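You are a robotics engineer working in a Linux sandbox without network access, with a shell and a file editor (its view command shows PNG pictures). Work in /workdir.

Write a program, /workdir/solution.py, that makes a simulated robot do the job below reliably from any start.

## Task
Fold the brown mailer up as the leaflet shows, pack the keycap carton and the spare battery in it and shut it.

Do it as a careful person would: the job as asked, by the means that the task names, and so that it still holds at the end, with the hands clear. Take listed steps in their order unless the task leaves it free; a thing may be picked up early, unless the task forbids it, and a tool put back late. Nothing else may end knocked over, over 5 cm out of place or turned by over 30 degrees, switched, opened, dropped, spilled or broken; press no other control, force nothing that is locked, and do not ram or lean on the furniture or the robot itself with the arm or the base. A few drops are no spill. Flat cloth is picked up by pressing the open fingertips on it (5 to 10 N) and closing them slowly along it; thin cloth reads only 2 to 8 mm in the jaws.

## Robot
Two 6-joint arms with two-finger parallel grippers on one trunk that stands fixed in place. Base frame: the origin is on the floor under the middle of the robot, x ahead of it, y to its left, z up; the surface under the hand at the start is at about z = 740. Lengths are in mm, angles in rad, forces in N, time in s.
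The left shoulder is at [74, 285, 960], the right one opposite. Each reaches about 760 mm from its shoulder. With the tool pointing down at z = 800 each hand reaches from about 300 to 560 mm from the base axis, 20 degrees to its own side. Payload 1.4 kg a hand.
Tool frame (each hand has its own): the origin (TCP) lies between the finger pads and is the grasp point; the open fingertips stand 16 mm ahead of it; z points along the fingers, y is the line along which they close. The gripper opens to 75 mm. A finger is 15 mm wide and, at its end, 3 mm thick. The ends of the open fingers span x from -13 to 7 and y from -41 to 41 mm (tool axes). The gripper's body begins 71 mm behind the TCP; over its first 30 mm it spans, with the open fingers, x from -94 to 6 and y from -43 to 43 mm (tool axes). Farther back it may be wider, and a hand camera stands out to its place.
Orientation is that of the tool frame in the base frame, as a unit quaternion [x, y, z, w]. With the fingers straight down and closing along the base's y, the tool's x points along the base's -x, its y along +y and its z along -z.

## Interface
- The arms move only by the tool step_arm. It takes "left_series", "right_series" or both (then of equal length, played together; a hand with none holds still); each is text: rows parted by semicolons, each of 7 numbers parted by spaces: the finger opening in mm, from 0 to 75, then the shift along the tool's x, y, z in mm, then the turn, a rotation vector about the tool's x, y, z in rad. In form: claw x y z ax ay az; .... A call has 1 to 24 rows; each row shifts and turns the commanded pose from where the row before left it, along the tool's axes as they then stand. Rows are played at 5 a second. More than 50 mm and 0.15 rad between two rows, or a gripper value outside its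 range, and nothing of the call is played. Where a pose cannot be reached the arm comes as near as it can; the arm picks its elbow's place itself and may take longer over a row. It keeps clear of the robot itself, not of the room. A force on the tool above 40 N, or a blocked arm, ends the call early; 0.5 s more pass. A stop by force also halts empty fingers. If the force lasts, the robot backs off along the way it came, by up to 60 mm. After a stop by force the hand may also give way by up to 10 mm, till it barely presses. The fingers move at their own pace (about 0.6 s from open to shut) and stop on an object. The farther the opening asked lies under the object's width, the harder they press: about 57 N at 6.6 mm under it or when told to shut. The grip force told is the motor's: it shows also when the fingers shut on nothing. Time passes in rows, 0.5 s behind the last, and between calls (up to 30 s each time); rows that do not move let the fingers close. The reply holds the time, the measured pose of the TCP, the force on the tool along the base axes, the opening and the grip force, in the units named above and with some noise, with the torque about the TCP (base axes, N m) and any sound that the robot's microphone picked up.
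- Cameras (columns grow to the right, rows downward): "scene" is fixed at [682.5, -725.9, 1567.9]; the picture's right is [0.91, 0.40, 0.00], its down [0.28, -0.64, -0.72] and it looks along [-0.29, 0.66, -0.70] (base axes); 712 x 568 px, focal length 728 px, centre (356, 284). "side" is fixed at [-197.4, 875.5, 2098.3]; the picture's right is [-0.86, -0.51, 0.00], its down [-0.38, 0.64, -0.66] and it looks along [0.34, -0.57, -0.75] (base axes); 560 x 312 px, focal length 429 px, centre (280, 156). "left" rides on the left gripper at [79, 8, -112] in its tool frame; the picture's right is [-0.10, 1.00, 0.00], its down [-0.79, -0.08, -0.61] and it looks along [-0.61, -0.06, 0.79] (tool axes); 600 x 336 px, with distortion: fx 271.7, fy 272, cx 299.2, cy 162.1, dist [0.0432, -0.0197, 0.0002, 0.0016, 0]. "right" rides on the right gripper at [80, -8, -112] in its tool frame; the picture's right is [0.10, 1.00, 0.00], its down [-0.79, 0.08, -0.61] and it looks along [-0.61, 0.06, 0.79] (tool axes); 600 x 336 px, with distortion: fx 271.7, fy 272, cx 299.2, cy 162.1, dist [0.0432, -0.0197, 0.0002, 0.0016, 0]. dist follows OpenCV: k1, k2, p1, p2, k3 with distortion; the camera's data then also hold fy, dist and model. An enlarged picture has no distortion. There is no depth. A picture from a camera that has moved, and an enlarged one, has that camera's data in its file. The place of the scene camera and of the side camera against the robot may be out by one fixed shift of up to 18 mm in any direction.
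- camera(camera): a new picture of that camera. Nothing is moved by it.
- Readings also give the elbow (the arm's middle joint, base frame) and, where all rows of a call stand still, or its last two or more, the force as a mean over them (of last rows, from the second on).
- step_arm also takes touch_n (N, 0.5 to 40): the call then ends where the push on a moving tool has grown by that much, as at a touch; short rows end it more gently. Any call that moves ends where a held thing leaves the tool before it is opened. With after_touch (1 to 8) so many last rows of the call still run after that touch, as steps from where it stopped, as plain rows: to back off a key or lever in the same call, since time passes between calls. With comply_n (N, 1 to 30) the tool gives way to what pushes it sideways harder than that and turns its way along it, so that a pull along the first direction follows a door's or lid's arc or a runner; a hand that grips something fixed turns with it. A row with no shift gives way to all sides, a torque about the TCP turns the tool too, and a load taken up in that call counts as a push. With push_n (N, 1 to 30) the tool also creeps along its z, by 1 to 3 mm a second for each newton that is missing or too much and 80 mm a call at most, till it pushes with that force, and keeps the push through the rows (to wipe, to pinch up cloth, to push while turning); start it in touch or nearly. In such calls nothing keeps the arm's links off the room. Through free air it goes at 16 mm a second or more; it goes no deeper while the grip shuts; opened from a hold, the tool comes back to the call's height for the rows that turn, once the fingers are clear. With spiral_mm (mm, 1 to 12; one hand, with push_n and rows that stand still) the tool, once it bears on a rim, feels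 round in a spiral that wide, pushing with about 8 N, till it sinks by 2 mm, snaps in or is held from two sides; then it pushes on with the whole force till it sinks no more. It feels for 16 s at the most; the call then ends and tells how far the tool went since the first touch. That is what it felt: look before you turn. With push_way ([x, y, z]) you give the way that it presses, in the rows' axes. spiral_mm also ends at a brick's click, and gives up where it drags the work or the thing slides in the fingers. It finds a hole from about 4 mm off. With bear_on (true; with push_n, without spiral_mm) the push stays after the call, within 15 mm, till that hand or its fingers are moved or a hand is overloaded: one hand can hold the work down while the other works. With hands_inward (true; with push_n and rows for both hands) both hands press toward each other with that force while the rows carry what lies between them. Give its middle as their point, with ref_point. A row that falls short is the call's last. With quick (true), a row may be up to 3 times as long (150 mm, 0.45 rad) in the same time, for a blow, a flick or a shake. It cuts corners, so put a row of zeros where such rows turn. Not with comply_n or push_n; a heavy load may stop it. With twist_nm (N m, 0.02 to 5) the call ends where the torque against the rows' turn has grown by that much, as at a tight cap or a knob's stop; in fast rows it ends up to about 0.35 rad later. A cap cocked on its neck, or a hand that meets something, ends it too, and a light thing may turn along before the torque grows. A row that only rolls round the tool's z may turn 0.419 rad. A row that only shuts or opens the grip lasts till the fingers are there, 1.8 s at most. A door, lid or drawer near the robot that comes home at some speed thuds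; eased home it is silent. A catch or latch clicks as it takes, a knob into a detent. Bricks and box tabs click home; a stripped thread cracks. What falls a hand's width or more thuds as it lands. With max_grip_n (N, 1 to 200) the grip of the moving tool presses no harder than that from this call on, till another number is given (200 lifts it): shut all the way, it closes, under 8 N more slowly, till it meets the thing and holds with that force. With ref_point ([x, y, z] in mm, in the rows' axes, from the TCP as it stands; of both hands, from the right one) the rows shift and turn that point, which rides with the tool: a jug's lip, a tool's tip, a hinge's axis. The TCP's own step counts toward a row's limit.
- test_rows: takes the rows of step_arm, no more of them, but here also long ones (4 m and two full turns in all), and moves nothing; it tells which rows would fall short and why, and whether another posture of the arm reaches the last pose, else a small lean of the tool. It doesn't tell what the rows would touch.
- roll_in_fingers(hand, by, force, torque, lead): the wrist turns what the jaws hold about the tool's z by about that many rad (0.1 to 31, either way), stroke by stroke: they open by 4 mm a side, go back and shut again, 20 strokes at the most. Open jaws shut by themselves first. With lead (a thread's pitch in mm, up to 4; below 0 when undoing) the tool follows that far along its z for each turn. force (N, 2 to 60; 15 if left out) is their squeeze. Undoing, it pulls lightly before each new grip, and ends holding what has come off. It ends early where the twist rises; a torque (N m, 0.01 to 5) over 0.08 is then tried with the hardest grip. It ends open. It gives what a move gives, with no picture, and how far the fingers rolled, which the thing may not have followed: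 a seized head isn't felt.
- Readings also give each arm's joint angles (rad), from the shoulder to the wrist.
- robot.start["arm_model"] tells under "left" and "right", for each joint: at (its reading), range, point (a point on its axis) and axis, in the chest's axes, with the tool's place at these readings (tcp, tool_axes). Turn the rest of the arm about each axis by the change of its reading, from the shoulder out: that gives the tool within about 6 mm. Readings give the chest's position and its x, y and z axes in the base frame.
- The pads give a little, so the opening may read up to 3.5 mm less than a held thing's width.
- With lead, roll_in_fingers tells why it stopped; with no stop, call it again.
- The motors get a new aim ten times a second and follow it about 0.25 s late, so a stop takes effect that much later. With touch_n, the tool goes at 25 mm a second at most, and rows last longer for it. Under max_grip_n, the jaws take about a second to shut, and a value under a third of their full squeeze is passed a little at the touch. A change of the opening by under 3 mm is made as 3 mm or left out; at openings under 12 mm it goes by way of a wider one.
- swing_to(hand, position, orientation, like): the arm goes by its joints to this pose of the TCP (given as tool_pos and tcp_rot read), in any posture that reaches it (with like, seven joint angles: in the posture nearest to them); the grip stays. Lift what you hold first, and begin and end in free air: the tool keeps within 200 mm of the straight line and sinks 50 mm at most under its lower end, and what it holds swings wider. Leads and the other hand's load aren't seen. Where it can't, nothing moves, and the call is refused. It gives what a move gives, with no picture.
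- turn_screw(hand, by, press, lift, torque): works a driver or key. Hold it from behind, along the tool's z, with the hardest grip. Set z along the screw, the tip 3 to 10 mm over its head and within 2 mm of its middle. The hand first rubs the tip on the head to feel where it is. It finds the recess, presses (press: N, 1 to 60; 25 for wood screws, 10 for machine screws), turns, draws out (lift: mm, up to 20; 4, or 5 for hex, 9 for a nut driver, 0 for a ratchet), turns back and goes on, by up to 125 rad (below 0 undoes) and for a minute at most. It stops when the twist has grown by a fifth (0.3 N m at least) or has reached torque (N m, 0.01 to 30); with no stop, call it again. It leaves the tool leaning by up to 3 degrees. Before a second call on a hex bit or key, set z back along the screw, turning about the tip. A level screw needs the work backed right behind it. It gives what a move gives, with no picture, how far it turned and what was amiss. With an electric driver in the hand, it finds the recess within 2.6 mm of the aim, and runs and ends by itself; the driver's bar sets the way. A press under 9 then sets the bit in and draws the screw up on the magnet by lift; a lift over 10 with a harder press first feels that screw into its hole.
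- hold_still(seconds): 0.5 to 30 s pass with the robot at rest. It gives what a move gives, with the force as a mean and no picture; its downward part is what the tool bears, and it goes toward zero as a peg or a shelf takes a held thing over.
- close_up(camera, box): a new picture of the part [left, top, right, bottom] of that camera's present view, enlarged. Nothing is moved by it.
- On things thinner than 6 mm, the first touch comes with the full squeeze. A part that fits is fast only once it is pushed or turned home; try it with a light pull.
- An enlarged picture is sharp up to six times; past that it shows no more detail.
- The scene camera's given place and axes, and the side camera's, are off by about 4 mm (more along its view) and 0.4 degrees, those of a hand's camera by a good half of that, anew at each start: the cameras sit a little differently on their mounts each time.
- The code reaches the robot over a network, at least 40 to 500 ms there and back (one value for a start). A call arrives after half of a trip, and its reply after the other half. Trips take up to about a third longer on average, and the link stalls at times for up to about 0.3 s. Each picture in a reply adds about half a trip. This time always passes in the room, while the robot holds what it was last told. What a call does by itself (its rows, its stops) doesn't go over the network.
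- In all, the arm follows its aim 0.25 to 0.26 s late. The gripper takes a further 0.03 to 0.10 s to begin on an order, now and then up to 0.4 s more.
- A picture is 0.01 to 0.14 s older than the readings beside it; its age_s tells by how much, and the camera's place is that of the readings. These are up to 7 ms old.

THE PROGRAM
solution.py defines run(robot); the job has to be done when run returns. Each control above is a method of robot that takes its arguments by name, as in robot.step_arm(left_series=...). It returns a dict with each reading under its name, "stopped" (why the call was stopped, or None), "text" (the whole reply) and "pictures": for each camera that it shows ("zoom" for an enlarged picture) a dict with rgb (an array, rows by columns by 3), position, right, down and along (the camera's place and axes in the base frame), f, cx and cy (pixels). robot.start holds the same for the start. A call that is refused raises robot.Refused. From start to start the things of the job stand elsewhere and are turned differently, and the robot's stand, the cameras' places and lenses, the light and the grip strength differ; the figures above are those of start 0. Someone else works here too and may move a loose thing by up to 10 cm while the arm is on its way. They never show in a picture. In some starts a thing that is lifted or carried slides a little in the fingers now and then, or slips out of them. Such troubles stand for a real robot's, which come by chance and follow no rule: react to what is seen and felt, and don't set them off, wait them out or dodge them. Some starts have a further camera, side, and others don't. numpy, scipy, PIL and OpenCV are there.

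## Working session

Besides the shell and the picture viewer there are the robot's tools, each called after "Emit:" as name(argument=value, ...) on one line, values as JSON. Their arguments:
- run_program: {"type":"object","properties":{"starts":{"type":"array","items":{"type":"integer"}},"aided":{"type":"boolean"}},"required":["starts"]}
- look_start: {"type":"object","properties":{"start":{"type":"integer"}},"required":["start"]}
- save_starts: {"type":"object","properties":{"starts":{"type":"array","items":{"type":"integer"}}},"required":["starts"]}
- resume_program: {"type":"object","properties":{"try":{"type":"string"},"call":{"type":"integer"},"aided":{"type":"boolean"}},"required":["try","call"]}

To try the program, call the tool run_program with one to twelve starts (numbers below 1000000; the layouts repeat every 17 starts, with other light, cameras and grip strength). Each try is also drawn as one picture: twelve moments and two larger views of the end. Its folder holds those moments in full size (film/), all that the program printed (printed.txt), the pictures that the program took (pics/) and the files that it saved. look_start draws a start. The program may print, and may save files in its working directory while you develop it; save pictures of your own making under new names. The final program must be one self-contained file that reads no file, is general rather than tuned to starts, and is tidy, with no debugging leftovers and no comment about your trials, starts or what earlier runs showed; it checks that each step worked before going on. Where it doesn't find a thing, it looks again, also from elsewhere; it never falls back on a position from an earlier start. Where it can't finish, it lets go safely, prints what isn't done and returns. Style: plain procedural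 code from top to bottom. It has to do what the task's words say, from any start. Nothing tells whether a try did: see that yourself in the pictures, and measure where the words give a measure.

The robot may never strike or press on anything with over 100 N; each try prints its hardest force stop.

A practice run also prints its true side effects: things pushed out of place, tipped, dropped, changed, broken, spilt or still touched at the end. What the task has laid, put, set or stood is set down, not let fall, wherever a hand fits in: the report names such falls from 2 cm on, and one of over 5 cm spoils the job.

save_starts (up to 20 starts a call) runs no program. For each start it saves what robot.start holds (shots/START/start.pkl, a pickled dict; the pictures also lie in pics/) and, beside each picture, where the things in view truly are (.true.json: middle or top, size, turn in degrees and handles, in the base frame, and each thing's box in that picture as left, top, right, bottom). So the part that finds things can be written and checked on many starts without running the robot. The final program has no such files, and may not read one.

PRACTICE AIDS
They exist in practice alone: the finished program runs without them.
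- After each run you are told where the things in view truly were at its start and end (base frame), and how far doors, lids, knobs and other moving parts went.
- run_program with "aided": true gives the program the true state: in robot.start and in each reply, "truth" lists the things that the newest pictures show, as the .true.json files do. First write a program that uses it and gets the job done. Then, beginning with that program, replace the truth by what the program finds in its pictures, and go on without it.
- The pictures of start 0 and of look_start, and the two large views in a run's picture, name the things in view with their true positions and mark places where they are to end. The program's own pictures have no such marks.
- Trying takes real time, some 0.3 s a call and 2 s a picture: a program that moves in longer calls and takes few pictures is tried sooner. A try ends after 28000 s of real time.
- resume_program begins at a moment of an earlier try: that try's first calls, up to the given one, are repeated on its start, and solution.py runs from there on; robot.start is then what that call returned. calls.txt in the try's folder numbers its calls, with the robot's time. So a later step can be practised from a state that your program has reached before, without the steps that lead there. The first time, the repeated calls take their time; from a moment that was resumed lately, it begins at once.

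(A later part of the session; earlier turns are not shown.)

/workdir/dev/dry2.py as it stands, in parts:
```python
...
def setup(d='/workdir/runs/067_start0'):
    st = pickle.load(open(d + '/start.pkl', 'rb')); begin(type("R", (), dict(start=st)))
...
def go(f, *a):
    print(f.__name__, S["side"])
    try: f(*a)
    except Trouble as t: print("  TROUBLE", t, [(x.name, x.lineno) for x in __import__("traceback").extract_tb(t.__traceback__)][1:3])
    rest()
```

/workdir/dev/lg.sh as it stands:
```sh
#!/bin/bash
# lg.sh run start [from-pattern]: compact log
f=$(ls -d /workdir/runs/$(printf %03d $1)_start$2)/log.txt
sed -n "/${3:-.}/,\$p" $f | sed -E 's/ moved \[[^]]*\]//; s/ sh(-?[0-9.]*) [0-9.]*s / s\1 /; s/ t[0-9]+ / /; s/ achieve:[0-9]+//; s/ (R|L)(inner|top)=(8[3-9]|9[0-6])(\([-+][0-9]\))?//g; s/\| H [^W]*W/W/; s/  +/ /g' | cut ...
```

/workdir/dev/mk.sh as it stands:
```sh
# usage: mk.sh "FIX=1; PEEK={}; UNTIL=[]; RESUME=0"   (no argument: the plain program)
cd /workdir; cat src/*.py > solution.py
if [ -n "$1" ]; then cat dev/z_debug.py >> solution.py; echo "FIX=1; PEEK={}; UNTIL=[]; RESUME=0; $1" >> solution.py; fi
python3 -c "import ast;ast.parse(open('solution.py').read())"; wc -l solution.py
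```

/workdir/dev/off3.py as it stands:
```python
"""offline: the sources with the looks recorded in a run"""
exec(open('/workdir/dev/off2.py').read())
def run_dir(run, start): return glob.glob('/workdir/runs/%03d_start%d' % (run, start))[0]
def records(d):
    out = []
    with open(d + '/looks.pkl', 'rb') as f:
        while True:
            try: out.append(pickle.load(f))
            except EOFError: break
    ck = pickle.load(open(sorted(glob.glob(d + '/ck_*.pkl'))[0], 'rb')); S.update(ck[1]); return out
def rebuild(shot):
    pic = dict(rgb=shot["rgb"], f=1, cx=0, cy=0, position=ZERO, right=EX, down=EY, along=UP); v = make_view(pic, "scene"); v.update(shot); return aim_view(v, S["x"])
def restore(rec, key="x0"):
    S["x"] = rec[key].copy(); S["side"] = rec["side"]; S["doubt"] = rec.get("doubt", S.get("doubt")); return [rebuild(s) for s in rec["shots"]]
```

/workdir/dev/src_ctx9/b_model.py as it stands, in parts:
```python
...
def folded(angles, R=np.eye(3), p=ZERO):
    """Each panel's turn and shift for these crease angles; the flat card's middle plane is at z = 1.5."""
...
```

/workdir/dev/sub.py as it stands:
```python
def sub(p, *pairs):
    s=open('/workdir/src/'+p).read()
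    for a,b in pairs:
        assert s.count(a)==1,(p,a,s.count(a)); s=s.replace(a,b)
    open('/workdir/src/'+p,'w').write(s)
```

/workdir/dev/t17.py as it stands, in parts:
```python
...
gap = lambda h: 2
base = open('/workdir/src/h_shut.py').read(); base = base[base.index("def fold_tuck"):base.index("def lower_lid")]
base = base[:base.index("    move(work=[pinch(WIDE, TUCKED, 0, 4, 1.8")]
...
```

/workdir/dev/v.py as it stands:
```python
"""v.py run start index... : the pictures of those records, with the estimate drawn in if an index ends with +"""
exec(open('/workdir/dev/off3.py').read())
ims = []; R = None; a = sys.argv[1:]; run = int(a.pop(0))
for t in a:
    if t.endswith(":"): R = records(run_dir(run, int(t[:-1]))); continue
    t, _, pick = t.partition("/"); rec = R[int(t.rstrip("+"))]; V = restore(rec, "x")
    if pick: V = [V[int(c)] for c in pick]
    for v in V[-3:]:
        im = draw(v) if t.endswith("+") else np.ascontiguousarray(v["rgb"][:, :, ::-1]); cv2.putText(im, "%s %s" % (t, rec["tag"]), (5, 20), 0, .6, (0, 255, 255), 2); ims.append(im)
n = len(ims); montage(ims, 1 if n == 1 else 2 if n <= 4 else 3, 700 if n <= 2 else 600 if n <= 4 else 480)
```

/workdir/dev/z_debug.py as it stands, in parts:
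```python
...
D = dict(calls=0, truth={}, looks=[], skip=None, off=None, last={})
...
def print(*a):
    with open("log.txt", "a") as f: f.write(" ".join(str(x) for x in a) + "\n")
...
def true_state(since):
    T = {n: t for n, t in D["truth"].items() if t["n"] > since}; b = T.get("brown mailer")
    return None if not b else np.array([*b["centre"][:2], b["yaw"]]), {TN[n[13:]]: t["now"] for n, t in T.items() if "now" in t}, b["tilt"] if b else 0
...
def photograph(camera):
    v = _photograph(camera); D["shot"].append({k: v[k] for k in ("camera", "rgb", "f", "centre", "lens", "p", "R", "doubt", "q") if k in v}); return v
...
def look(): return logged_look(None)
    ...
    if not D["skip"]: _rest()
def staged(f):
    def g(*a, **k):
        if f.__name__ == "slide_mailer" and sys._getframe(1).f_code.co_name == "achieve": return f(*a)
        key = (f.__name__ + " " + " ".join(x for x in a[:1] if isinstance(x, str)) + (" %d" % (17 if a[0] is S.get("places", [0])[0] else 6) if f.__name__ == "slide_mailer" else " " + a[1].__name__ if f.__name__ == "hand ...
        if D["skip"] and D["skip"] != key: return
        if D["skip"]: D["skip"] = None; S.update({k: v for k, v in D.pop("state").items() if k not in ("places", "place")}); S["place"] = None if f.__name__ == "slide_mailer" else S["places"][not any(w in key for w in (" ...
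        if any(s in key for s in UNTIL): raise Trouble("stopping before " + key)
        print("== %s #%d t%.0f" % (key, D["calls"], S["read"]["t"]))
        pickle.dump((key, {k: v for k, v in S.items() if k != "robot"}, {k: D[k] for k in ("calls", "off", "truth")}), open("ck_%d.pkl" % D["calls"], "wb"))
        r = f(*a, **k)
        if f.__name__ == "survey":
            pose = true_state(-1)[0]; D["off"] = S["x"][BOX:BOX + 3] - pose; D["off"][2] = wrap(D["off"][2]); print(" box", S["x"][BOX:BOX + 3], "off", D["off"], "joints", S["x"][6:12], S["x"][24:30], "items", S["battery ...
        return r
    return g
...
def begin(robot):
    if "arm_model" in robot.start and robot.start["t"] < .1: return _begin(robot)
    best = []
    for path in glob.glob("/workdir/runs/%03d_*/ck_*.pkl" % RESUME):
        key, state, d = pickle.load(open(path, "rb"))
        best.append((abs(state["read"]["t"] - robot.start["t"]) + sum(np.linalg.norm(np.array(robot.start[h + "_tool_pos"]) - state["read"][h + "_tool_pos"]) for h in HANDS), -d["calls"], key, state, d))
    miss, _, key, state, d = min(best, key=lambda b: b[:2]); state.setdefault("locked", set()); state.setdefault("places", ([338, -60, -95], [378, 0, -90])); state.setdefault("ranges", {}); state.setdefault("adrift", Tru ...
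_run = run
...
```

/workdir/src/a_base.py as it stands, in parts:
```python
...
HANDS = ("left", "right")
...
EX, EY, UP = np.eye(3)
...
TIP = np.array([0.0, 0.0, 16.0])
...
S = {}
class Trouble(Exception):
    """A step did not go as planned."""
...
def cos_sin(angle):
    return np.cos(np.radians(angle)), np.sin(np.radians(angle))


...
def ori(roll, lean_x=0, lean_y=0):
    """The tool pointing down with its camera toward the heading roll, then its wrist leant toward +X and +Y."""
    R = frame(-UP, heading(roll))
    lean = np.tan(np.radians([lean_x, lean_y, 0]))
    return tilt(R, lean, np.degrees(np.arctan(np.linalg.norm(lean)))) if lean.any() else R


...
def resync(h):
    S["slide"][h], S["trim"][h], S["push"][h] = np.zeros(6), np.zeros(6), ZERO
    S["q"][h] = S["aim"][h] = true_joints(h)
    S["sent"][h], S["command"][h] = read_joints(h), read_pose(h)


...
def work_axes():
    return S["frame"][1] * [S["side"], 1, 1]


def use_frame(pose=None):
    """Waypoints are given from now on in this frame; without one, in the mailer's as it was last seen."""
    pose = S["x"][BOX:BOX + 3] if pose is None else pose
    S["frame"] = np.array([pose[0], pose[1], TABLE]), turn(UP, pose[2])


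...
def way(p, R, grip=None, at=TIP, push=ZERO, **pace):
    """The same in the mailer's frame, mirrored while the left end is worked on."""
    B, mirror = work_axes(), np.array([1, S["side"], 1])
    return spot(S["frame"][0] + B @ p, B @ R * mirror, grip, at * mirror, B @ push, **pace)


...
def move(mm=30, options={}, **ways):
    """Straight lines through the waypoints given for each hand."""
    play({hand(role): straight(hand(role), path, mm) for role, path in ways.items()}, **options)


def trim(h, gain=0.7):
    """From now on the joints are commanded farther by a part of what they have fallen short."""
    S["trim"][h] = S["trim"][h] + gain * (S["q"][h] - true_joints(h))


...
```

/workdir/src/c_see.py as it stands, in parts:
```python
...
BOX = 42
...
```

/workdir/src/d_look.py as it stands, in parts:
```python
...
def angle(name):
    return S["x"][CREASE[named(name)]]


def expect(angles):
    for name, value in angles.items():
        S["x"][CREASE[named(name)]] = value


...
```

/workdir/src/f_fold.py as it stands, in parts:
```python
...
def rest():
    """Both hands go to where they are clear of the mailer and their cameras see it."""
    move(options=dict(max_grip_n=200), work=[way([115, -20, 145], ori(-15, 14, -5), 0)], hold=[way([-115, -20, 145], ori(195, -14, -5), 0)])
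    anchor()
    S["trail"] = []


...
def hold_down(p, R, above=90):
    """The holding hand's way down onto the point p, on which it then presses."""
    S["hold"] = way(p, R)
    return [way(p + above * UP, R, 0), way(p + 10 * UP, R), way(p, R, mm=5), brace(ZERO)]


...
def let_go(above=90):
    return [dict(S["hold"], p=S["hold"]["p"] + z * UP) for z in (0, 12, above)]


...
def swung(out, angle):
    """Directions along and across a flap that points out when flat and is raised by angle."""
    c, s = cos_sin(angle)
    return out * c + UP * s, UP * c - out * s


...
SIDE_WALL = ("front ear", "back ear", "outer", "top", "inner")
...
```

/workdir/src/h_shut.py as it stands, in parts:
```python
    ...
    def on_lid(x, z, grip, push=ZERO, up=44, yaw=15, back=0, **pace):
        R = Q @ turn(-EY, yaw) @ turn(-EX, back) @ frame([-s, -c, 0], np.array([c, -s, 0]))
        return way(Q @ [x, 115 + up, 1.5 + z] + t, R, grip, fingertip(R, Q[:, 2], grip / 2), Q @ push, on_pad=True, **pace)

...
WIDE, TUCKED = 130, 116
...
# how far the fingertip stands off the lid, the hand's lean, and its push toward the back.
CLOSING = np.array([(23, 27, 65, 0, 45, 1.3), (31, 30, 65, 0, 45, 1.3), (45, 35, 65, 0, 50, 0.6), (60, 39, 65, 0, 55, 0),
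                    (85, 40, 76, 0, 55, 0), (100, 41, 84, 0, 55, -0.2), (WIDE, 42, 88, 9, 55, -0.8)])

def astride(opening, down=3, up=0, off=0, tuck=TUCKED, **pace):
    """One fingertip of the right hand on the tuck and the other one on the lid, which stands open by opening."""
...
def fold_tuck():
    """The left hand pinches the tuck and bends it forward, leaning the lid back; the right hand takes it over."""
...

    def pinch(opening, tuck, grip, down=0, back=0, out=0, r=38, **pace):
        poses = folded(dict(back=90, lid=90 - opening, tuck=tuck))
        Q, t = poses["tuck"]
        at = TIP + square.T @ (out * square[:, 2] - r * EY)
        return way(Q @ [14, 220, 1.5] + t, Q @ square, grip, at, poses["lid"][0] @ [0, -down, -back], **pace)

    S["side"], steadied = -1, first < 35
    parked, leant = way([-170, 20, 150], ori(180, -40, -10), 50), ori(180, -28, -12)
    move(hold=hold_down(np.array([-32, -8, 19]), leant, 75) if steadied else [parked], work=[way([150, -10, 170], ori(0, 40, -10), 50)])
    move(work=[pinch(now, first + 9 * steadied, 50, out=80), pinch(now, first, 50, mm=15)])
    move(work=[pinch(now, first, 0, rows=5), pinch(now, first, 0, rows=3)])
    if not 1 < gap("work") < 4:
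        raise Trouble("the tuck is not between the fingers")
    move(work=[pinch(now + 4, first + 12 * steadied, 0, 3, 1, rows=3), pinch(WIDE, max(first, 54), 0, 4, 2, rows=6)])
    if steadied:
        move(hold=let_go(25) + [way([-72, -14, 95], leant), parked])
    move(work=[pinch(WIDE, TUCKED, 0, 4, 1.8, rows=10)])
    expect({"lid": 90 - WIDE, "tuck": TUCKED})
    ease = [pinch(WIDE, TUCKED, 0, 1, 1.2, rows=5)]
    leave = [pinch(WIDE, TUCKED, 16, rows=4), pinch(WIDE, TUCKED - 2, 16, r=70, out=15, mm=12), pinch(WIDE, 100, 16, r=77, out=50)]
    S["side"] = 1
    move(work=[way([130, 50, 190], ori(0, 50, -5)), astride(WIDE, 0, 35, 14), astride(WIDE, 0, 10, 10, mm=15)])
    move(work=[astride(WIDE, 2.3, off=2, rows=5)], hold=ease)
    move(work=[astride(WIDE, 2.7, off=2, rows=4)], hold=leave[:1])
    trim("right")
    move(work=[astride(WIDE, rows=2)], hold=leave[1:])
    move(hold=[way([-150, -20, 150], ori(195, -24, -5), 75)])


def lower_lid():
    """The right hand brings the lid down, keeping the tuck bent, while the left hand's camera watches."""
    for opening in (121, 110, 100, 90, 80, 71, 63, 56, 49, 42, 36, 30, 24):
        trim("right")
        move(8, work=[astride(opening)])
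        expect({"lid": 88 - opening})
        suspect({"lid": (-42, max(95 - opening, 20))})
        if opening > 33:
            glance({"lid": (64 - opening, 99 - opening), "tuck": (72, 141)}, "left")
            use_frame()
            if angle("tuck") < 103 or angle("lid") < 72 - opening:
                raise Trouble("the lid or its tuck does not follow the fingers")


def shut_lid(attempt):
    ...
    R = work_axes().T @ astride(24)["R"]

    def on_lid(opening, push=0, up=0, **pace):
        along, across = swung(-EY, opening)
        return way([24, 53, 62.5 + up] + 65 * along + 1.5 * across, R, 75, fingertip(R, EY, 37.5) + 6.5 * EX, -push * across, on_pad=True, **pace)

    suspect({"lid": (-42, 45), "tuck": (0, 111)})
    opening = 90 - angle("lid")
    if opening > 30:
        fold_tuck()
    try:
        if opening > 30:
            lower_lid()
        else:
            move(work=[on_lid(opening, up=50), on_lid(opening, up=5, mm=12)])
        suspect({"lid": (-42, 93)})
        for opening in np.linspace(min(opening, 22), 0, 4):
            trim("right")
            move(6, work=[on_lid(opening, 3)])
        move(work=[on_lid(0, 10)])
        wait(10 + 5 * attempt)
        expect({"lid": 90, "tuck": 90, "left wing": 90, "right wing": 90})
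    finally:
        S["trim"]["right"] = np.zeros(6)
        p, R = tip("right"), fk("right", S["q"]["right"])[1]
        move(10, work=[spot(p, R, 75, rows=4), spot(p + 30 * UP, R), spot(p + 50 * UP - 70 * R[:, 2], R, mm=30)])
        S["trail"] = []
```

```bash
cd /workdir; W=250 dev/lg.sh 86 11 | tail -32
```

```text
 peek6 #344 lower_lid:1565 box [-2 -1] -0 lid=-1 W 24 19 153 (-1.2 0.1 -3.2) g39 lag -0 2 2
 look7 #345 lower_lid:1569 s0.78 box [375 -6 -90] err [ 0.5 -1.7 0. ] Rwing=90(+3) lid=-1 tuck=116 W 24 19 153 (-1.2 0.1 -3.2) g39 lag -0 2 2
 peek8 #347 lower_lid:1565 box [-2 -1] -0 Rfe=90 lid=8 W 23 5 148 (-2.0 0.2 -4.6) g39 lag -1 3 4
 look9 #348 lower_lid:1569 s0.79 box [375 -6 -90] err [ 0.5 -1.8 -0. ] Rwing=90(+3) lid=8 tuck=116 W 23 5 148 (-2.0 0.2 -4.6) g39 lag -1 3 4
 peek10 #350 lower_lid:1565 box [-3 -6] +0 back=91 lid=15 front=90 tuck=122 W 24 -10 135 (-1.3 -0.2 -3.8) g41 lag 0 0 -0
 look11 #351 lower_lid:1569 s0.77 box [371 -6 -91] err [ 1.8 -2.3 -0.4] Rwing=90(+3) lid=15 tuck=122 W 24 -10 135 (-1.3 -0.2 -3.8) g41 lag 0 0 -0
 peek12 #353 lower_lid:1565 box [-2 -2] +0 lid=20 W 24 -14 129 (-2.7 -0.1 -5.0) g42 lag 0 5 3
 look13 #354 lower_lid:1569 s0.72 box [370 -5 -91] err [ 0.6 -2.1 -0.4] Rwing=90(+3) lid=20 tuck=122 W 24 -14 129 (-2.7 -0.1 -5.0) g42 lag 0 5 3
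 peek14 #356 lower_lid:1565 box [-2 -1] +0 lid=27 W 24 -20 121 (-3.2 -0.3 -5.1) g42 lag 0 6 3
 look15 #357 lower_lid:1569 s0.71 box [369 -5 -91] err [ 0.4 -1.8 -0.3] Rwing=90(+3) lid=27 tuck=122 W 24 -20 121 (-3.2 -0.3 -5.1) g42 lag 0 6 3
 peek16 #359 lower_lid:1565 box [-3 0] +0 lid=35 W 23 -27 111 (-3.2 -0.2 -5.7) g42 lag -1 4 2
 look17 #360 lower_lid:1569 s0.66 box [370 -5 -91] err [ 0.5 -2.5 -0.2] Rwing=90(+3) lid=35 tuck=123 W 23 -27 111 (-3.2 -0.2 -5.7) g42 lag -1 4 2
 #361 stopped in row 2 (right hand): the held thing left the tool; the commanded pose is now the measured one
 peek18 #363 lower_lid:1565 box [-3 -1] +0 lid=48 tuck=121 W 22 -38 99 (0.4 -1.1 -2.3) g40 lag -2 -3 -2
 look19 #364 lower_lid:1569 s0.78 box [369 -3 -91] err [ 1.1 -2. -0.7] Rwing=90(+3) lid=48 tuck=121 W 22 -38 99 (0.4 -1.1 -2.3) g40 lag -2 -3 -2
 #365 stopped in row 2 (right hand): the held thing left the tool; the commanded pose is now the measured one
 peek20 #367 lower_lid:1565 box [-3 -1] +1 lid=50 W 25 -36 95 (-0.3 1.2 -3.1) g40 lag 1 3 2
 look21 #368 lower_lid:1569 s0.77 box [369 -3 -91] err [ 0.7 -2.5 -0.6] Rwing=90(+4) lid=50 tuck=121 W 25 -36 95 (-0.3 1.2 -3.1) g40 lag 1 3 2
 peek22 #370 lower_lid:1565 box [-2 -1] +1 lid=56 tuck=124 W 24 -38 87 (-1.3 1.4 -4.2) g40 lag -0 4 2
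 #371 stopped in row 1 (right hand): the held thing left the tool; the commanded pose is now the measured one
 peek23 #373 lower_lid:1565 box [-3 0] +1 lid=62 W 22 -40 80 (-0.1 0.2 -2.7) g38 lag -2 3 2
 peek24 #376 shut_lid:1595 box [ -3 -13] -3 lid=67 tuck=104 W 25 -12 86 (0.7 -1.7 -2.1) g75 lag 1 -5 -2
 peek25 #379 shut_lid:1595 box [ -3 -13] -3 lid=79 tuck=99 W 26 -14 75 (2.0 -2.1 0.5) g75 lag 2 -4 -6
 peek26 #382 shut_lid:1595 box [ -3 -13] -3 lid=86 tuck=93 W 27 -14 68 (1.4 -1.4 0.3) g75 lag 3 -2 -4
 peek27 #385 shut_lid:1595 box [ -3 -13] -3 W 23 -9 67 (1.4 -1.4 -0.6) g75 lag -1 3 3
 peek28 #388 shut_lid:1596 box [ -3 -13] -3 lid=91 tuck=88 W 23 -11 66 (2.3 -2.5 -6.5) g75 lag -1 1 2
 peek29 #392 shut_lid:1602 box [ -3 -14] -3 Lbe=90 W 68 -64 157 (-0.7 0.4 -0.1) g75 lag 1 -2 -1
 anchored [-1. 1. -1.] [-1. -2. -1.] -> [-0. 1. -1.] [-1. -2. -1.]
 look30 #398 s0.60 box [356 0 -95] err [ 1.3 -0.7 -0.5] 
The mailer is folded, packed and shut.
 peek31 #401 end box [ -3 -14] -3 W 117 -21 144 (-0.4 -0.1 0.2) g0 lag 2 -1 -1
done calls 401 real 113
```

```bash
cd /workdir; cat dev/t14.py; cat > /tmp/e.py <<'E'
exec(open('dev/sub.py').read())
sub('h_shut.py',
('''CLOSING = np.array([(23, 27, 65, 0, 45, 1.3), (31, 30, 65, 0, 45, 1.3), (45, 35, 65, 0, 50, 0.6), (60, 39, 65, 0, 55, 0),
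                    (85,''', '''CLOSING = np.array([(18, 23, 65, 0, 45, 1.3), (31, 30, 65, 0, 45, 1.3), (45, 35, 65, 0, 50, 0.6), (60, 39, 65, 0, 55, 0),
                    (85,'''),
('36, 30, 24):', '36, 30, 24, 19):'),
('''        for opening in np.linspace(min(opening, 22), 0, 4):
            trim("right")
            move(6, work=[on_lid(opening, 3)])
''', '''        for opening in np.linspace(min(opening, 17), 0, 4):
            trim("right")
            move(6, work=[on_lid(opening, 3, rows=8 if S["grip"]["right"] < 70 else None)])
'''),
('''    def pinch(opening, tuck, grip, down=0, back=0, out=0, r=38, **pace):
        poses = folded(dict(back=90, lid=90 - opening, tuck=tuck))
        Q, t = poses["tuck"]
        at = TIP + square.T @ (out * square[:, 2] - r * EY)
        return way(Q @ [14, 220, 1.5] + t, Q @ square, grip, at, poses["lid"][0] @ [0, -down, -back], **pace)

    S["side"], steadied = -1, first < 35
    parked, leant = way([-170, 20, 150], ori(180, -40, -10), 50), ori(180, -28, -12)
    move(hold=hold_down(np.array([-32, -8, 19]), leant, 75) if steadied else [parked], work=[way([150, -10, 170], ori(0, 40, -10), 50)])
    move(work=[pinch(now, first + 9 * steadied, 50, out=80), pinch(now, first, 50, mm=15)])
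    move(work=[pinch(now, first, 0, rows=5), pinch(now, first, 0, rows=3)])
    if not 1 < gap("work") < 4:
        raise Trouble("the tuck is not between the fingers")
    move(work=[pinch(now + 4, first + 12 * steadied, 0, 3, 1, rows=3), pinch(WIDE, max(first, 54), 0, 4, 2, rows=6)])
''', '''    def pinch(opening, tuck, grip, down=0, back=0, out=0, r=38, droop=0, **pace):
        poses = folded(dict(back=90, lid=90 - opening, tuck=tuck))
        Q, t = poses["tuck"]
        at = TIP + square.T @ (out * square[:, 2] - r * EY)
        return way(Q @ [14, 220, 1.5 + droop] + t, Q @ square, grip, at, poses["lid"][0] @ [0, -down, -back], **pace)

    S["side"], steadied, droop = -1, first < 35 or now < 75, 45 * cos_sin(angle("tuck") - first)[1]
    parked, leant = way([-170, 20, 150], ori(180, -40, -10), 50), ori(180, -28, -12)
    holding = hold_down(np.array([-32, -8, 19]), leant, 75) if now > 75 else hold_down(np.array([-86, -30, 64]), leant, 50)
    move(hold=holding if steadied else [parked], work=[way([150, -10, 170], ori(0, 40, -10), 50)])
    move(work=[pinch(now, first + 9 * (now - first > 60), 50, out=80 if now > 75 else 40, droop=droop), pinch(now, first, 50, droop=droop, mm=15)])
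    move(work=[pinch(now, first, 0, rows=5), pinch(now, first, 0, rows=3)])
    if not 1 < gap("work") < 4:
        raise Trouble("the tuck is not between the fingers")
    move(work=[pinch(opening, first, 0, 0, 2, rows=4) for opening in np.arange(now + 10, 100, 12)]
         + [pinch(max(now, 100) + 4, first + 12 * (first < 35), 0, 3, 1, rows=3), pinch(WIDE, max(first, 54), 0, 4, 2, rows=6)])
'''),
('''        move(hold=let_go(25) + [way([-72, -14, 95], leant), parked])''', '''        move(hold=let_go(25) + [way([-72, -14, 95], leant)] * int(now > 75) + [parked])'''))
E
python3 /tmp/e.py; cat > dev/t22.py <<'E'
exec(open('/workdir/dev/dry2.py').read())
gap = lambda h: 2
def glance(r, c=0): expect({"tuck": 116})
for pose in ([378,0,-90], [360,-5,-95]):
  for lid, tuck in ((-22, 3), (51, 73), (53, 58), (58, 60), (40, 65), (20, 70), (0, 70)):
    setup(); at(pose, front=90, back=90, lid=lid, tuck=tuck, left_wing=90, right_wing=90, **{s + k: 90 for s in ("left ", "right ") for k in SIDE_WALL}); rest()
    print(pose, lid, tuck, end=" "); go(fold_tuck)
E
python3 dev/t22.py 2>&1 | cut -c1-150
```

```text
exec(open('/workdir/dev/dry2.py').read())
gap = lambda h: 2
for pose in ([378,0,-90],[365,0,-90],[392,15,-86],[390,-15,-95]):
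    setup(); at(pose); expect({n:90 for n in NAMES[1:]}); expect({"lid":-22,"tuck":0}); S["side"]=1; rest(); print(pose); go(shut_lid,0)
[378, 0, -90] -22 3 fold_tuck 1
  fold_tuck:1543 rows 8 l:tuck 1@4
  fold_tuck:1546 rows 9 l:tuck -1@6
  fold_tuck:1550 rows 10 l:tuck -0@0 l:leftwing 1@9
  fold_tuck:1555 rows 13 r:tuck 1@12 r:lid 1@12
  fold_tuck:1556 rows 5 r:lid -0@0 l:tuck -0@0 r:tuck 1@4
  fold_tuck:1557 rows 4 r:lid -0@0 l:tuck 1@0 r:tuck 1@0
  fold_tuck:1559 rows 7 r:tuck -1@2 r:lid -0@2
  rest:989 rows 9 r:rightwing -1@0 r:tuck -0@0
[378, 0, -90] 51 73 fold_tuck 1
  fold_tuck:1541 rows 12 r:tuck -1@4 r:rightwing -1@8 r:lid -0@8
  TROUBLE the left arm cannot reach [('fold_tuck', 1542), ('move', 308)]
  rest:989 rows 5 r:lid -0@0 r:rightwing 0@0 r:tuck 1@0
[378, 0, -90] 53 58 fold_tuck 1
  fold_tuck:1541 rows 12 r:tuck -1@6 r:rightwing -0@8 r:lid -0@4
  TROUBLE the left arm cannot reach [('fold_tuck', 1542), ('move', 308)]
  rest:989 rows 5 r:tuck 0@0 r:lid 0@0 r:rightwing 1@0
[378, 0, -90] 58 60 fold_tuck 1
  fold_tuck:1541 rows 12 r:lid -1@8 r:tuck -1@6 r:rightwing -0@8
  TROUBLE the left arm cannot reach [('fold_tuck', 1542), ('move', 308)]
  rest:989 rows 5 r:lid 1@0 r:rightwing 1@0
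[378, 0, -90] 40 65 fold_tuck 1
  fold_tuck:1541 rows 12 r:tuck -1@8 r:rightwing -0@8
  TROUBLE the left arm cannot reach [('fold_tuck', 1542), ('move', 308)]
  rest:989 rows 5 r:tuck -0@0 r:rightwing 2@0 r:lid 6@0
[378, 0, -90] 20 70 fold_tuck 1
  fold_tuck:1541 rows 12 r:tuck -1@6 r:rightwing 3@6
  TROUBLE the left arm cannot reach [('fold_tuck', 1542), ('move', 308)]
  rest:989 rows 5 r:tuck -0@0 r:rightwing 0@0
[378, 0, -90] 0 70 fold_tuck 1
  fold_tuck:1543 rows 8 l:tuck -0@4
  fold_tuck:1546 rows 9 l:tuck -1@0
  fold_tuck:1550 rows 10 l:lid -1@9 l:leftwing -1@9 l:tuck -1@6
  fold_tuck:1555 rows 13 r:tuck 1@12 r:lid 1@12
  fold_tuck:1556 rows 5 r:lid -0@0 l:tuck -0@0 r:tuck 1@4
  fold_tuck:1557 rows 4 r:lid -0@0 l:tuck 1@0 r:tuck 1@0
  fold_tuck:1559 rows 7 r:tuck -1@2 r:lid -0@2
  rest:989 rows 9 r:rightwing -1@0 r:tuck -0@0
[360, -5, -95] -22 3 fold_tuck 1
  fold_tuck:1543 rows 8 l:tuck 1@4
  fold_tuck:1546 rows 9 l:tuck -1@6
  fold_tuck:1550 rows 10 l:tuck -0@0 l:leftwing 1@9
  fold_tuck:1555 rows 13 r:tuck 1@12 r:lid 1@12
  fold_tuck:1556 rows 5 r:lid -0@0 l:tuck -0@0 r:tuck 1@4
  fold_tuck:1557 rows 4 r:lid -0@0 l:tuck 1@0 r:tuck 1@0
  fold_tuck:1559 rows 7 r:tuck -1@2 r:lid -0@2
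  rest:989 rows 9 r:rightwing -1@0 r:tuck -0@0
[360, -5, -95] 51 73 fold_tuck 1
  fold_tuck:1541 rows 12 r:tuck -1@4 r:rightwing -1@8 r:lid -0@8
  TROUBLE the left arm cannot reach [('fold_tuck', 1542), ('move', 308)]
  rest:989 rows 5 r:lid -0@0 r:rightwing 0@0 r:tuck 1@0
[360, -5, -95] 53 58 fold_tuck 1
  fold_tuck:1541 rows 12 r:tuck -1@6 r:rightwing -0@8 r:lid -0@4
  TROUBLE the left arm cannot reach [('fold_tuck', 1542), ('move', 308)]
  rest:989 rows 5 r:tuck 0@0 r:lid 0@0 r:rightwing 1@0
[360, -5, -95] 58 60 fold_tuck 1
  fold_tuck:1541 rows 12 r:lid -1@8 r:tuck -1@6 r:rightwing -0@8
  TROUBLE the left arm cannot reach [('fold_tuck', 1542), ('move', 308)]
  rest:989 rows 5 r:lid 1@0 r:rightwing 1@0
[360, -5, -95] 40 65 fold_tuck 1
  fold_tuck:1541 rows 12 r:tuck -1@8 r:rightwing -0@8
  TROUBLE the left arm cannot reach [('fold_tuck', 1542), ('move', 308)]
  rest:989 rows 5 r:tuck -0@0 r:rightwing 2@0 r:lid 6@0
[360, -5, -95] 20 70 fold_tuck 1
  fold_tuck:1541 rows 12 r:tuck -1@6 r:rightwing 3@6
  TROUBLE the left arm cannot reach [('fold_tuck', 1542), ('move', 308)]
  rest:989 rows 5 r:tuck -0@0 r:rightwing 0@0
[360, -5, -95] 0 70 fold_tuck 1
  fold_tuck:1542 rows 16 l-lim0.10(j2)
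  fold_tuck:1543 rows 8 l:tuck -0@4
  fold_tuck:1546 rows 9 l:tuck -1@0
  fold_tuck:1550 rows 10 l:lid -1@9 l:leftwing -1@9 l:tuck -1@6
  fold_tuck:1555 rows 13 r:tuck 1@12 r:lid 1@12
  fold_tuck:1556 rows 5 r:lid -0@0 l:tuck -0@0 r:tuck 1@4
  fold_tuck:1557 rows 4 r:lid -0@0 l:tuck 1@0 r:tuck 1@0
  fold_tuck:1559 rows 7 r:tuck -1@2 r:lid -0@2
  rest:989 rows 9 r:rightwing -1@0 r:tuck -0@0
```

```bash
cd /workdir; cat > /tmp/e.py <<'E'
exec(open('dev/sub.py').read())
sub('h_shut.py',
('''r=38, droop=0, **pace''', '''r=38, **pace'''),
('1.5 + droop]', '1.5]'),
('''    S["side"], steadied, droop = -1, first < 35 or now < 75, 45 * cos_sin(angle("tuck") - first)[1]
''', '''    S["side"], steadied = -1, first < 35
'''),
('''    holding = hold_down(np.array([-32, -8, 19]), leant, 75) if now > 75 else hold_down(np.array([-86, -30, 64]), leant, 50)
    move(hold=holding if steadied else [parked], work=[way([150, -10, 170], ori(0, 40, -10), 50)])
    move(work=[pinch(now, first + 9 * (now - first > 60), 50, out=80 if now > 75 else 40, droop=droop), pinch(now, first, 50, droop=droop, mm=15)])
''', '''    move(hold=hold_down(np.array([-32, -8, 19]), leant, 75) if steadied else [parked], work=[way([150, -10, 170], ori(0, 40, -10), 50)])
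    move(work=[pinch(now, first + 9 * steadied, 50, out=80), pinch(now, first, 50, mm=15)])
'''),
('''    move(work=[pinch(opening, first, 0, 0, 2, rows=4) for opening in np.arange(now + 10, 100, 12)]
         + [pinch(max(now, 100) + 4, first + 12 * (first < 35), 0, 3, 1, rows=3), pinch(WIDE, max(first, 54), 0, 4, 2, rows=6)])
''', '''    move(work=[pinch(now + 4, first + 12 * steadied, 0, 3, 1, rows=3), pinch(WIDE, max(first, 54), 0, 4, 2, rows=6)])
'''),
('''let_go(25) + [way([-72, -14, 95], leant)] * int(now > 75) + [parked])''', '''let_go(25) + [way([-72, -14, 95], leant), parked])'''),
('''    move(hold=[way([-150, -20, 150], ori(195, -24, -5), 75)])


def lower_lid():
    """The right hand brings the lid down, keeping the tuck bent, while the left hand's camera watches."""
    for opening in (121, 110, 100, 90, 80, 71, 63, 56, 49, 42, 36, 30, 24, 19):
''', '''

def push_tuck_in():
    """The tuck has sprung out of a half shut lid: a fingertip bends it in again by pushing it toward the lid's hinge."""
    now, first = 90 - angle("lid"), angle("tuck")
    toward = -work_axes() @ swung(-EY, now - 24)[0]
    move(hold=hold_down(np.array([-87, -25, 64]), ori(180, -35, -5), 60),
         work=[way([130, -20, 190], ori(0, 45, -5), 70), astride(now, 0, 35, 14, first), astride(now, 0, 6, 14, first, mm=12)])
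    move(work=[dict(astride(now, 0, 0, 14, first + (TUCKED - first) * t), push=3.3 * t * toward, rows=3) for t in (0.25, 0.5, 0.75, 1)])
    move(work=[astride(now, rows=5)])
    move(hold=let_go(60))
    expect({"tuck": TUCKED})


def lower_lid():
    """The right hand brings the lid down, keeping the tuck bent, while the left hand's camera watches."""
    stages = np.array([121, 110, 100, 90, 80, 71, 63, 56, 49, 42, 36, 30, 24, 19])
    move(hold=[way([-150, -20, 150], ori(195, -24, -5), 75)])
    for opening in stages[stages < 88 - angle("lid")]:
'''),
('''    if opening > 30:
        fold_tuck()
    try:
''', '''    if opening > 90:
        fold_tuck()
    try:
        if 30 < opening <= 90:
            push_tuck_in()
'''))
E
python3 /tmp/e.py; sed -i 's/go(fold_tuck)/go(shut_lid, 0)/; s/def glance(r, c=0): expect({"tuck": 116})/def glance(r, c=0): expect({"tuck": 116})\nFREE = 30/' dev/t22.py; python3 dev/t22.py 2>&1 | grep -v "fold_tuck\|lower_lid\|shut_lid:" | cut -c1-150 | head -40
python3 - <<'E'
s=open('/workdir/dev/z_debug.py').read()
s=s.replace('''S["read"].update(S["robot"].start)
''','''S["read"].update(S["robot"].start); D.pop("late", 0) and late()
''').replace('''print("resumed", key''','''D["late"] = miss > 5; print("resumed", key''').replace('''def staged(f):''','''def late():
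    for h in HANDS: S["grip"][h] = gap(h); resync(h)
    S["adrift"] = True; n = D["calls"]; [photograph(c) for c in ("left", "right", "scene")]; pose, A, _ = true_state(n); S["x"][BOX:BOX + 3] = pose + D["off"]; expect(A); use_frame(); rest(); look()
def staged(f):''')
open('/workdir/dev/z_debug.py','w').write(s)
E
bash dev/mk.sh 'FIX=0; PEEK=dict(push_tuck_in=("scene",), lower_lid=("left",), shut_lid=("left",)); RESUME=85'
```

```text
[378, 0, -90] -22 3 shut_lid 1
[378, 0, -90] 51 73 shut_lid 1
  push_tuck_in:1564 rows 13 l:leftwing -0@6 l:lid -0@6 l:tuck 1@6
  push_tuck_in:1566 rows 12 r:tuck 1@11
  push_tuck_in:1567 rows 5 r:tuck -0@2
  push_tuck_in:1568 rows 7 l:leftwing 0@0 l:lid 0@0 l:tuck 1@0
[378, 0, -90] 53 58 shut_lid 1
  push_tuck_in:1564 rows 13 l:leftwing -0@8 l:tuck -0@8 l:lid 0@8
  push_tuck_in:1566 rows 12 r:tuck -0@11
  push_tuck_in:1567 rows 5 r:tuck -0@0
  push_tuck_in:1568 rows 7 l:leftwing -0@0 l:lid -0@4 l:tuck -0@0
[378, 0, -90] 58 60 shut_lid 1
  push_tuck_in:1564 rows 13 l:lid 0@8 l:tuck 1@8 l:leftwing 1@6
  push_tuck_in:1566 rows 12 r:tuck 0@11
  push_tuck_in:1567 rows 5 r:tuck -0@0
  push_tuck_in:1568 rows 7 l:lid 0@0 l:tuck 1@0 l:leftwing 3@0
[378, 0, -90] 40 65 shut_lid 1
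  push_tuck_in:1564 rows 13 l:tuck -0@8 l:leftwing -0@6 l:lid 1@8
  push_tuck_in:1566 rows 12 r:tuck -1@10
  push_tuck_in:1567 rows 5 r:tuck -1@2
  push_tuck_in:1568 rows 7 l:tuck -0@0 l:leftwing 0@0 l:lid 0@4
[378, 0, -90] 20 70 shut_lid 1
  push_tuck_in:1564 rows 15 l:leftwing -1@6 l:tuck -1@8
  push_tuck_in:1566 rows 12 r:tuck -0@11
  push_tuck_in:1567 rows 5 r:tuck -1@0 r:lid 4@4
  push_tuck_in:1568 rows 7 l:tuck -1@0 l:leftwing 0@0
[378, 0, -90] 0 70 shut_lid 1
  push_tuck_in:1564 rows 17 l:tuck 3@8
  push_tuck_in:1566 rows 12 r:tuck -1@10
  push_tuck_in:1567 rows 5 r:lid -1@4 r:tuck -1@2
  push_tuck_in:1568 rows 7 l:tuck 3@0
[360, -5, -95] -22 3 shut_lid 1
[360, -5, -95] 51 73 shut_lid 1
  push_tuck_in:1564 rows 13 l:leftwing -0@6 l:lid -0@6 l:tuck 1@6
  push_tuck_in:1566 rows 12 r:tuck 1@11
  push_tuck_in:1567 rows 5 r:tuck -0@2
  push_tuck_in:1568 rows 7 l:leftwing 0@0 l:lid 0@0 l:tuck 1@0
[360, -5, -95] 53 58 shut_lid 1
  push_tuck_in:1564 rows 13 l:leftwing -0@8 l:tuck -0@8 l:lid 0@8
  push_tuck_in:1566 rows 12 r:tuck -0@11
1859 solution.py
```

Emit:
resume_program(try="085_start11", call=372, aided=true)

```text
start 11: the program ran to its end; ended at 819 s after 101 calls; force stops 0; side effects: none; picture: runs/087_start11/film.png
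truly, at the start (base frame, mm): brown mailer middle [321.0, -63.0, 741.0], turned -106.0 degrees; keycap carton middle [354.0, -374.0, 748.0], turned 54.0 degrees; brown mailer inside top [325.0, -64.0, 743.0], turned -106.0 degrees; spare battery middle [235.0, 229.0, 749.0], turned -121.0 degrees; brown mailer left front ear middle [270.0, 64.0, 741.0], turned to -0.0 degrees (shut 90.0, open 0.0); brown mailer front wall middle [240.0, -40.0, 741.0], turned to 0.0 degrees (shut 90.0, open 0.0); brown mailer left outer wall middle [353.0, 52.0, 741.0], turned to -0.0 degrees (shut 90.0, open 0.0); brown mailer left wall top middle [362.0, 84.0, 741.0], turned to 0.0 degrees (shut 90.0, open 0.0); brown mailer right wall top middle [280.0, -210.0, 741.0], turned to 0.0 degrees (shut 90.0, open 0.0); brown mailer right inner wall middle [271.0, -242.0, 741.0], turned to 0.0 degrees (shut 90.0, open 0.0); brown mailer right outer wall middle [289.0, -177.0, 741.0], turned to -0.0 degrees (shut 90.0, open 0.0); brown mailer right back ear middle [372.0, -190.0, 741.0], turned to 0.0 degrees (shut 90.0, open 0.0); brown mailer left inner wall middle [371.0, 117.0, 741.0], turned to 0.0 degrees (shut 90.0, open 0.0); brown mailer left back ear middle [431.0, 20.0, 741.0], turned to 0.0 degrees (shut 90.0, open 0.0); brown mailer right lid wing middle [456.0, -204.0, 741.0], turned to 0.0 degrees (shut 90.0, open 0.0); brown mailer back wall middle [403.0, -86.0, 741.0], turned to -0.0 degrees (shut 90.0, open 0.0)
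truly, at the end (base frame, mm): brown mailer middle [413.0, 10.0, 741.0], turned -77.0 degrees; keycap carton middle [420.0, -14.0, 751.0], turned 102.0 degrees; brown mailer inside top [417.0, 11.0, 743.0], turned -77.0 degrees; spare battery middle [398.0, 61.0, 752.0], turned -164.0 degrees; brown mailer left lid wing middle [393.0, 84.0, 815.0], turned to 90.1 degrees (shut 90.0, open 0.0); brown mailer left wall top middle [394.0, 93.0, 803.0], turned to 87.4 degrees (shut 90.0, open 0.0); brown mailer tuck flap middle [360.0, -2.0, 847.0], turned to 71.6 degrees (shut 90.0, open 0.0); brown mailer lid middle [422.0, 12.0, 833.0], turned to 53.5 degrees (shut 90.0, open 0.0); brown mailer right lid wing middle [426.0, -66.0, 815.0], turned to 89.4 degrees (shut 90.0, open 0.0); brown mailer right wall top middle [431.0, -73.0, 803.0], turned to 85.6 degrees (shut 90.0, open 0.0); brown mailer left inner wall middle [395.0, 90.0, 773.0], turned to 91.9 degrees (shut 90.0, open 0.0); brown mailer left outer wall middle [393.0, 96.0, 772.0], turned to 89.6 degrees (shut 90.0, open 0.0); brown mailer right outer wall middle [432.0, -76.0, 772.0], turned to 89.6 degrees (shut 90.0, open 0.0); brown mailer right inner wall middle [431.0, -69.0, 773.0], turned to 93.7 degrees (shut 90.0, open 0.0); brown mailer front wall middle [360.0, -2.0, 772.0], turned to 90.8 degrees (shut 90.0, open 0.0); brown mailer back wall middle [465.0, 22.0, 772.0], turned to 91.2 degrees (shut 90.0, open 0.0)
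truly, parts that move: brown mailer left front ear turns from 90 (shut) to 0 (open) degrees: -0 at the start, -0 to 89.5 on the way, 89.5 at the end; brown mailer front wall turns from 90 (shut) to 0 (open) degrees: 0 at the start, 0 to 91.3 on the way, 90.8 at the end; brown mailer left outer wall turns from 90 (shut) to 0 (open) degrees: -0 at the start, -0 to 89.6 on the way, 89.6 at the end; brown mailer left wall top turns from 90 (shut) to 0 (open) degrees: 0 at the start, 0 to 87.6 on the way, 87.4 at the end; brown mailer right wall top turns from 90 (shut) to 0 (open) degrees: 0 at the start, 0 to 85.9 on the way, 85.6 at the end; brown mailer right inner wall turns from 90 (shut) to 0 (open) degrees: 0 at the start, 0 to 93.7 on the way, 93.7 at the end; brown mailer right outer wall turns from 90 (shut) to 0 (open) degrees: -0 at the start, -0 to 89.6 on the way, 89.6 at the end; brown mailer right back ear turns from 90 (shut) to 0 (open) degrees: 0 at the start, 0 to 0 on the way, 0 at the end
```

```bash
cd /workdir; W=250 dev/lg.sh 87 11 | tail -32
```

```text
 peek14 #380 shut_lid:1617 box [ 2 45] +13 W 101 -93 123 (-1.0 0.6 -1.5) g75 lag 0 0 1
 look15 #384 s0.01 box [424 -18 -79] err [ 22.7 -22.9 -0.6] tuck=73(+13) lid=51(-3) 
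 peek16 #386 push_tuck_in:1564 box [-27 -18] +1 tuck=49 lid=86 W 22 -52 116 (0.8 -0.2 1.0) g66 lag -2 -2 -0
 peek17 #388 push_tuck_in:1566 box [-27 -18] +1 tuck=45 W 28 -16 103 (0.9 -0.9 1.3) g54 lag 4 20 3
 peek18 #390 push_tuck_in:1567 box [-27 -18] +1 W 31 -36 90 (-0.3 0.2 -0.3) g41 lag 7 0 -10
 peek19 #392 push_tuck_in:1568 box [-27 -18] +1 tuck=58 lid=72 W 27 -16 98 (-0.2 0.1 -0.1) g41 lag 7 0 -10
 peek20 #394 lower_lid:1575 box [-27 -18] +1 W 27 -16 98 (-0.3 0.2 -0.1) g41 lag 7 0 -10
 peek21 #396 lower_lid:1578 box [-27 -18] +1 W 25 -36 92 (-0.2 0.2 -0.5) g41 lag 1 3 -1
 look22 #397 lower_lid:1582 s-0.61 box [424 -18 -78] err [ 23. -22.9 0.3] tuck=58(+20) lid=72(-32) W 25 -36 92 (-0.2 0.2 -0.5) g41 lag 1 3 -1
 peek23 #399 shut_lid:1617 box [-27 -18] -0 lid=53 W 71 -29 198 (-0.1 -0.1 0.4) g75 lag 1 -1 -0
shut the lid: the lid or its tuck does not follow the fingers
 look24 #404 s-0.09 box [424 -19 -79] err [ 22.7 -24. -0.5] tuck=58(-12) lid=53(-2) Lwing=90(+3) 
 peek25 #406 push_tuck_in:1564 box [-28 -18] +1 tuck=49 lid=86 W 23 -63 130 (0.4 -0.2 0.5) g73 lag -1 -1 -1
 peek26 #408 push_tuck_in:1566 box [-28 -18] +1 tuck=45 W 28 -17 101 (0.4 -0.4 1.0) g51 lag 4 21 6
 peek27 #410 push_tuck_in:1567 box [-28 -18] +1 W 31 -37 87 (-0.4 0.2 -0.0) g40 lag 7 1 -8
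 peek28 #412 push_tuck_in:1568 box [-28 -18] +1 tuck=58 lid=74 W 26 -18 95 (-0.3 0.1 -0.0) g40 lag 7 1 -9
 peek29 #414 lower_lid:1575 box [-28 -18] +1 W 26 -18 95 (-0.3 0.2 -0.1) g40 lag 7 1 -8
 peek30 #416 lower_lid:1578 box [-28 -18] +1 W 26 -39 90 (-0.1 -0.0 -0.2) g40 lag 2 0 -3
 look31 #417 lower_lid:1582 s-0.61 box [424 -21 -80] err [ 23.1 -25.4 -1.1] tuck=58(+81) lid=73(-11) Lwing=90(+3) W 26 -39 90 (-0.1 -0.0 -0.2) g40 lag 2 0 -3
 peek32 #419 lower_lid:1578 box [-29 -18] +1 W 23 -39 89 (-0.4 0.4 -1.5) g40 lag -1 3 3
 peek33 #421 lower_lid:1578 box [-29 -18] +1 lid=80 W 23 -42 81 (-0.3 0.6 -1.1) g40 lag -1 1 2
 peek34 #423 lower_lid:1578 box [-29 -18] +1 lid=84 W 23 -45 75 (-0.2 0.5 -1.7) g37 lag -1 -0 1
 peek35 #425 shut_lid:1610 box [-29 -19] +1 tuck=61 W 22 -24 76 (0.3 -0.6 -1.1) g75 lag -2 -15 -7
 peek36 #427 shut_lid:1610 box [-29 -19] +1 W 24 -15 74 (0.1 -0.0 -2.0) g75 lag -0 -5 -3
 peek37 #429 shut_lid:1610 box [-29 -19] +1 W 24 -8 74 (-0.4 0.2 -2.5) g75 lag -0 4 3
 peek38 #431 shut_lid:1610 box [-29 -19] +1 tuck=64 W 23 -5 73 (-0.8 0.3 -3.5) g75 lag -1 7 9
 peek39 #433 shut_lid:1611 box [-29 -19] +1 W 21 -3 75 (0.1 -1.1 -9.8) g75 lag -3 9 11
 peek40 #436 shut_lid:1617 box [-31 -16] +2 tuck=72 lid=54 W 64 -51 167 (0.5 -0.6 0.3) g75 lag -1 2 1
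 look41 #440 s-0.01 box [424 -3 -78] err [ 21. -10.1 -0.3] tuck=72(+14) lid=54(+35) 
The mailer is folded, packed and shut.
 peek42 #443 end box [-31 -16] +2 W 115 -20 145 (-0.1 0.0 -0.1) g0 lag 0 -0 0
done calls 443 real 163
```

```bash
cd /workdir; W=250 dev/lg.sh 87 11 | head -24; python3 dev/v.py 87 11: 1 2 3 4 15+/2 41+/2
```

```text
resumed achieve shut the lid L 342 miss 80.8
 anchored [ 0. -1. -1.] [ 1. -1. -1.] -> [-2. -0. -1.] [-2. -0. -1.]
 look0 #351 late:1829 s-0.12 box [356 8 -91] err [ 1.5 10.2 1.9] Rwing=90(-4) tuck=73 lid=51 back=91 front=91 Router=90 Louter=90 Lwing=90 
== achieve shut the lid L #351 t687
 peek1 #353 push_tuck_in:1564 box [10 -1] -2 W 26 -60 114 (0.3 -0.1 0.4) g67 lag 2 -3 -2
 peek2 #355 push_tuck_in:1566 box [ 7 28] +8 tuck=78 lid=58 W 25 -22 101 (-0.4 1.1 -0.8) g52 lag 1 16 6
 peek3 #357 push_tuck_in:1567 box [ 8 30] +8 tuck=73 lid=70 W 30 -33 90 (0.9 -1.1 0.6) g40 lag 6 6 -6
 peek4 #359 push_tuck_in:1568 box [ 8 30] +8 W 26 -14 98 (0.7 -1.0 0.6) g40 lag 6 5 -6
 peek5 #361 lower_lid:1575 box [ 8 30] +8 W 26 -14 98 (0.7 -1.0 0.6) g40 lag 6 5 -6
 peek6 #363 lower_lid:1578 box [ 8 29] +8 lid=74 W 26 -40 84 (-0.1 -0.1 -0.8) g40 lag 2 1 -2
 peek7 #365 lower_lid:1578 box [ 8 29] +8 lid=77 W 25 -44 79 (-0.8 0.4 -1.6) g40 lag 1 -0 -0
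 peek8 #367 lower_lid:1578 box [ 8 29] +8 lid=81 W 25 -46 72 (-0.8 0.5 -1.9) g37 lag 1 -1 -1
 peek9 #369 shut_lid:1610 box [ 7 33] +8 tuck=70 lid=74 W 26 -28 71 (0.8 -0.4 0.2) g75 lag 2 -19 -12
 peek10 #371 shut_lid:1610 box [ 6 38] +11 tuck=77 W 28 -20 67 (-0.4 0.7 0.0) g75 lag 4 -10 -9
 peek11 #373 shut_lid:1610 box [ 2 45] +13 tuck=80 lid=71 W 25 -13 68 (0.0 0.6 0.3) g75 lag 1 -1 -3
 peek12 #375 shut_lid:1610 box [ 2 45] +13 tuck=82 W 25 -12 64 (-0.0 0.7 0.1) g75 lag 1 0 -0
 peek13 #377 shut_lid:1611 box [ 2 45] +13 tuck=73 lid=51 Rfe=90 W 56 -42 26 (0.9 0.2 1.1) g75 lag 32 -30 -38
 peek14 #380 shut_lid:1617 box [ 2 45] +13 W 101 -93 123 (-1.0 0.6 -1.5) g75 lag 0 0 1
 look15 #384 s0.01 box [424 -18 -79] err [ 22.7 -22.9 -0.6] tuck=73(+13) lid=51(-3) 
 peek16 #386 push_tuck_in:1564 box [-27 -18] +1 tuck=49 lid=86 W 22 -52 116 (0.8 -0.2 1.0) g66 lag -2 -2 -0
 peek17 #388 push_tuck_in:1566 box [-27 -18] +1 tuck=45 W 28 -16 103 (0.9 -0.9 1.3) g54 lag 4 20 3
 peek18 #390 push_tuck_in:1567 box [-27 -18] +1 W 31 -36 90 (-0.3 0.2 -0.3) g41 lag 7 0 -10
 peek19 #392 push_tuck_in:1568 box [-27 -18] +1 tuck=58 lid=72 W 27 -16 98 (-0.2 0.1 -0.1) g41 lag 7 0 -10
 peek20 #394 lower_lid:1575 box [-27 -18] +1 W 27 -16 98 (-0.3 0.2 -0.1) g41 lag 7 0 -10
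```

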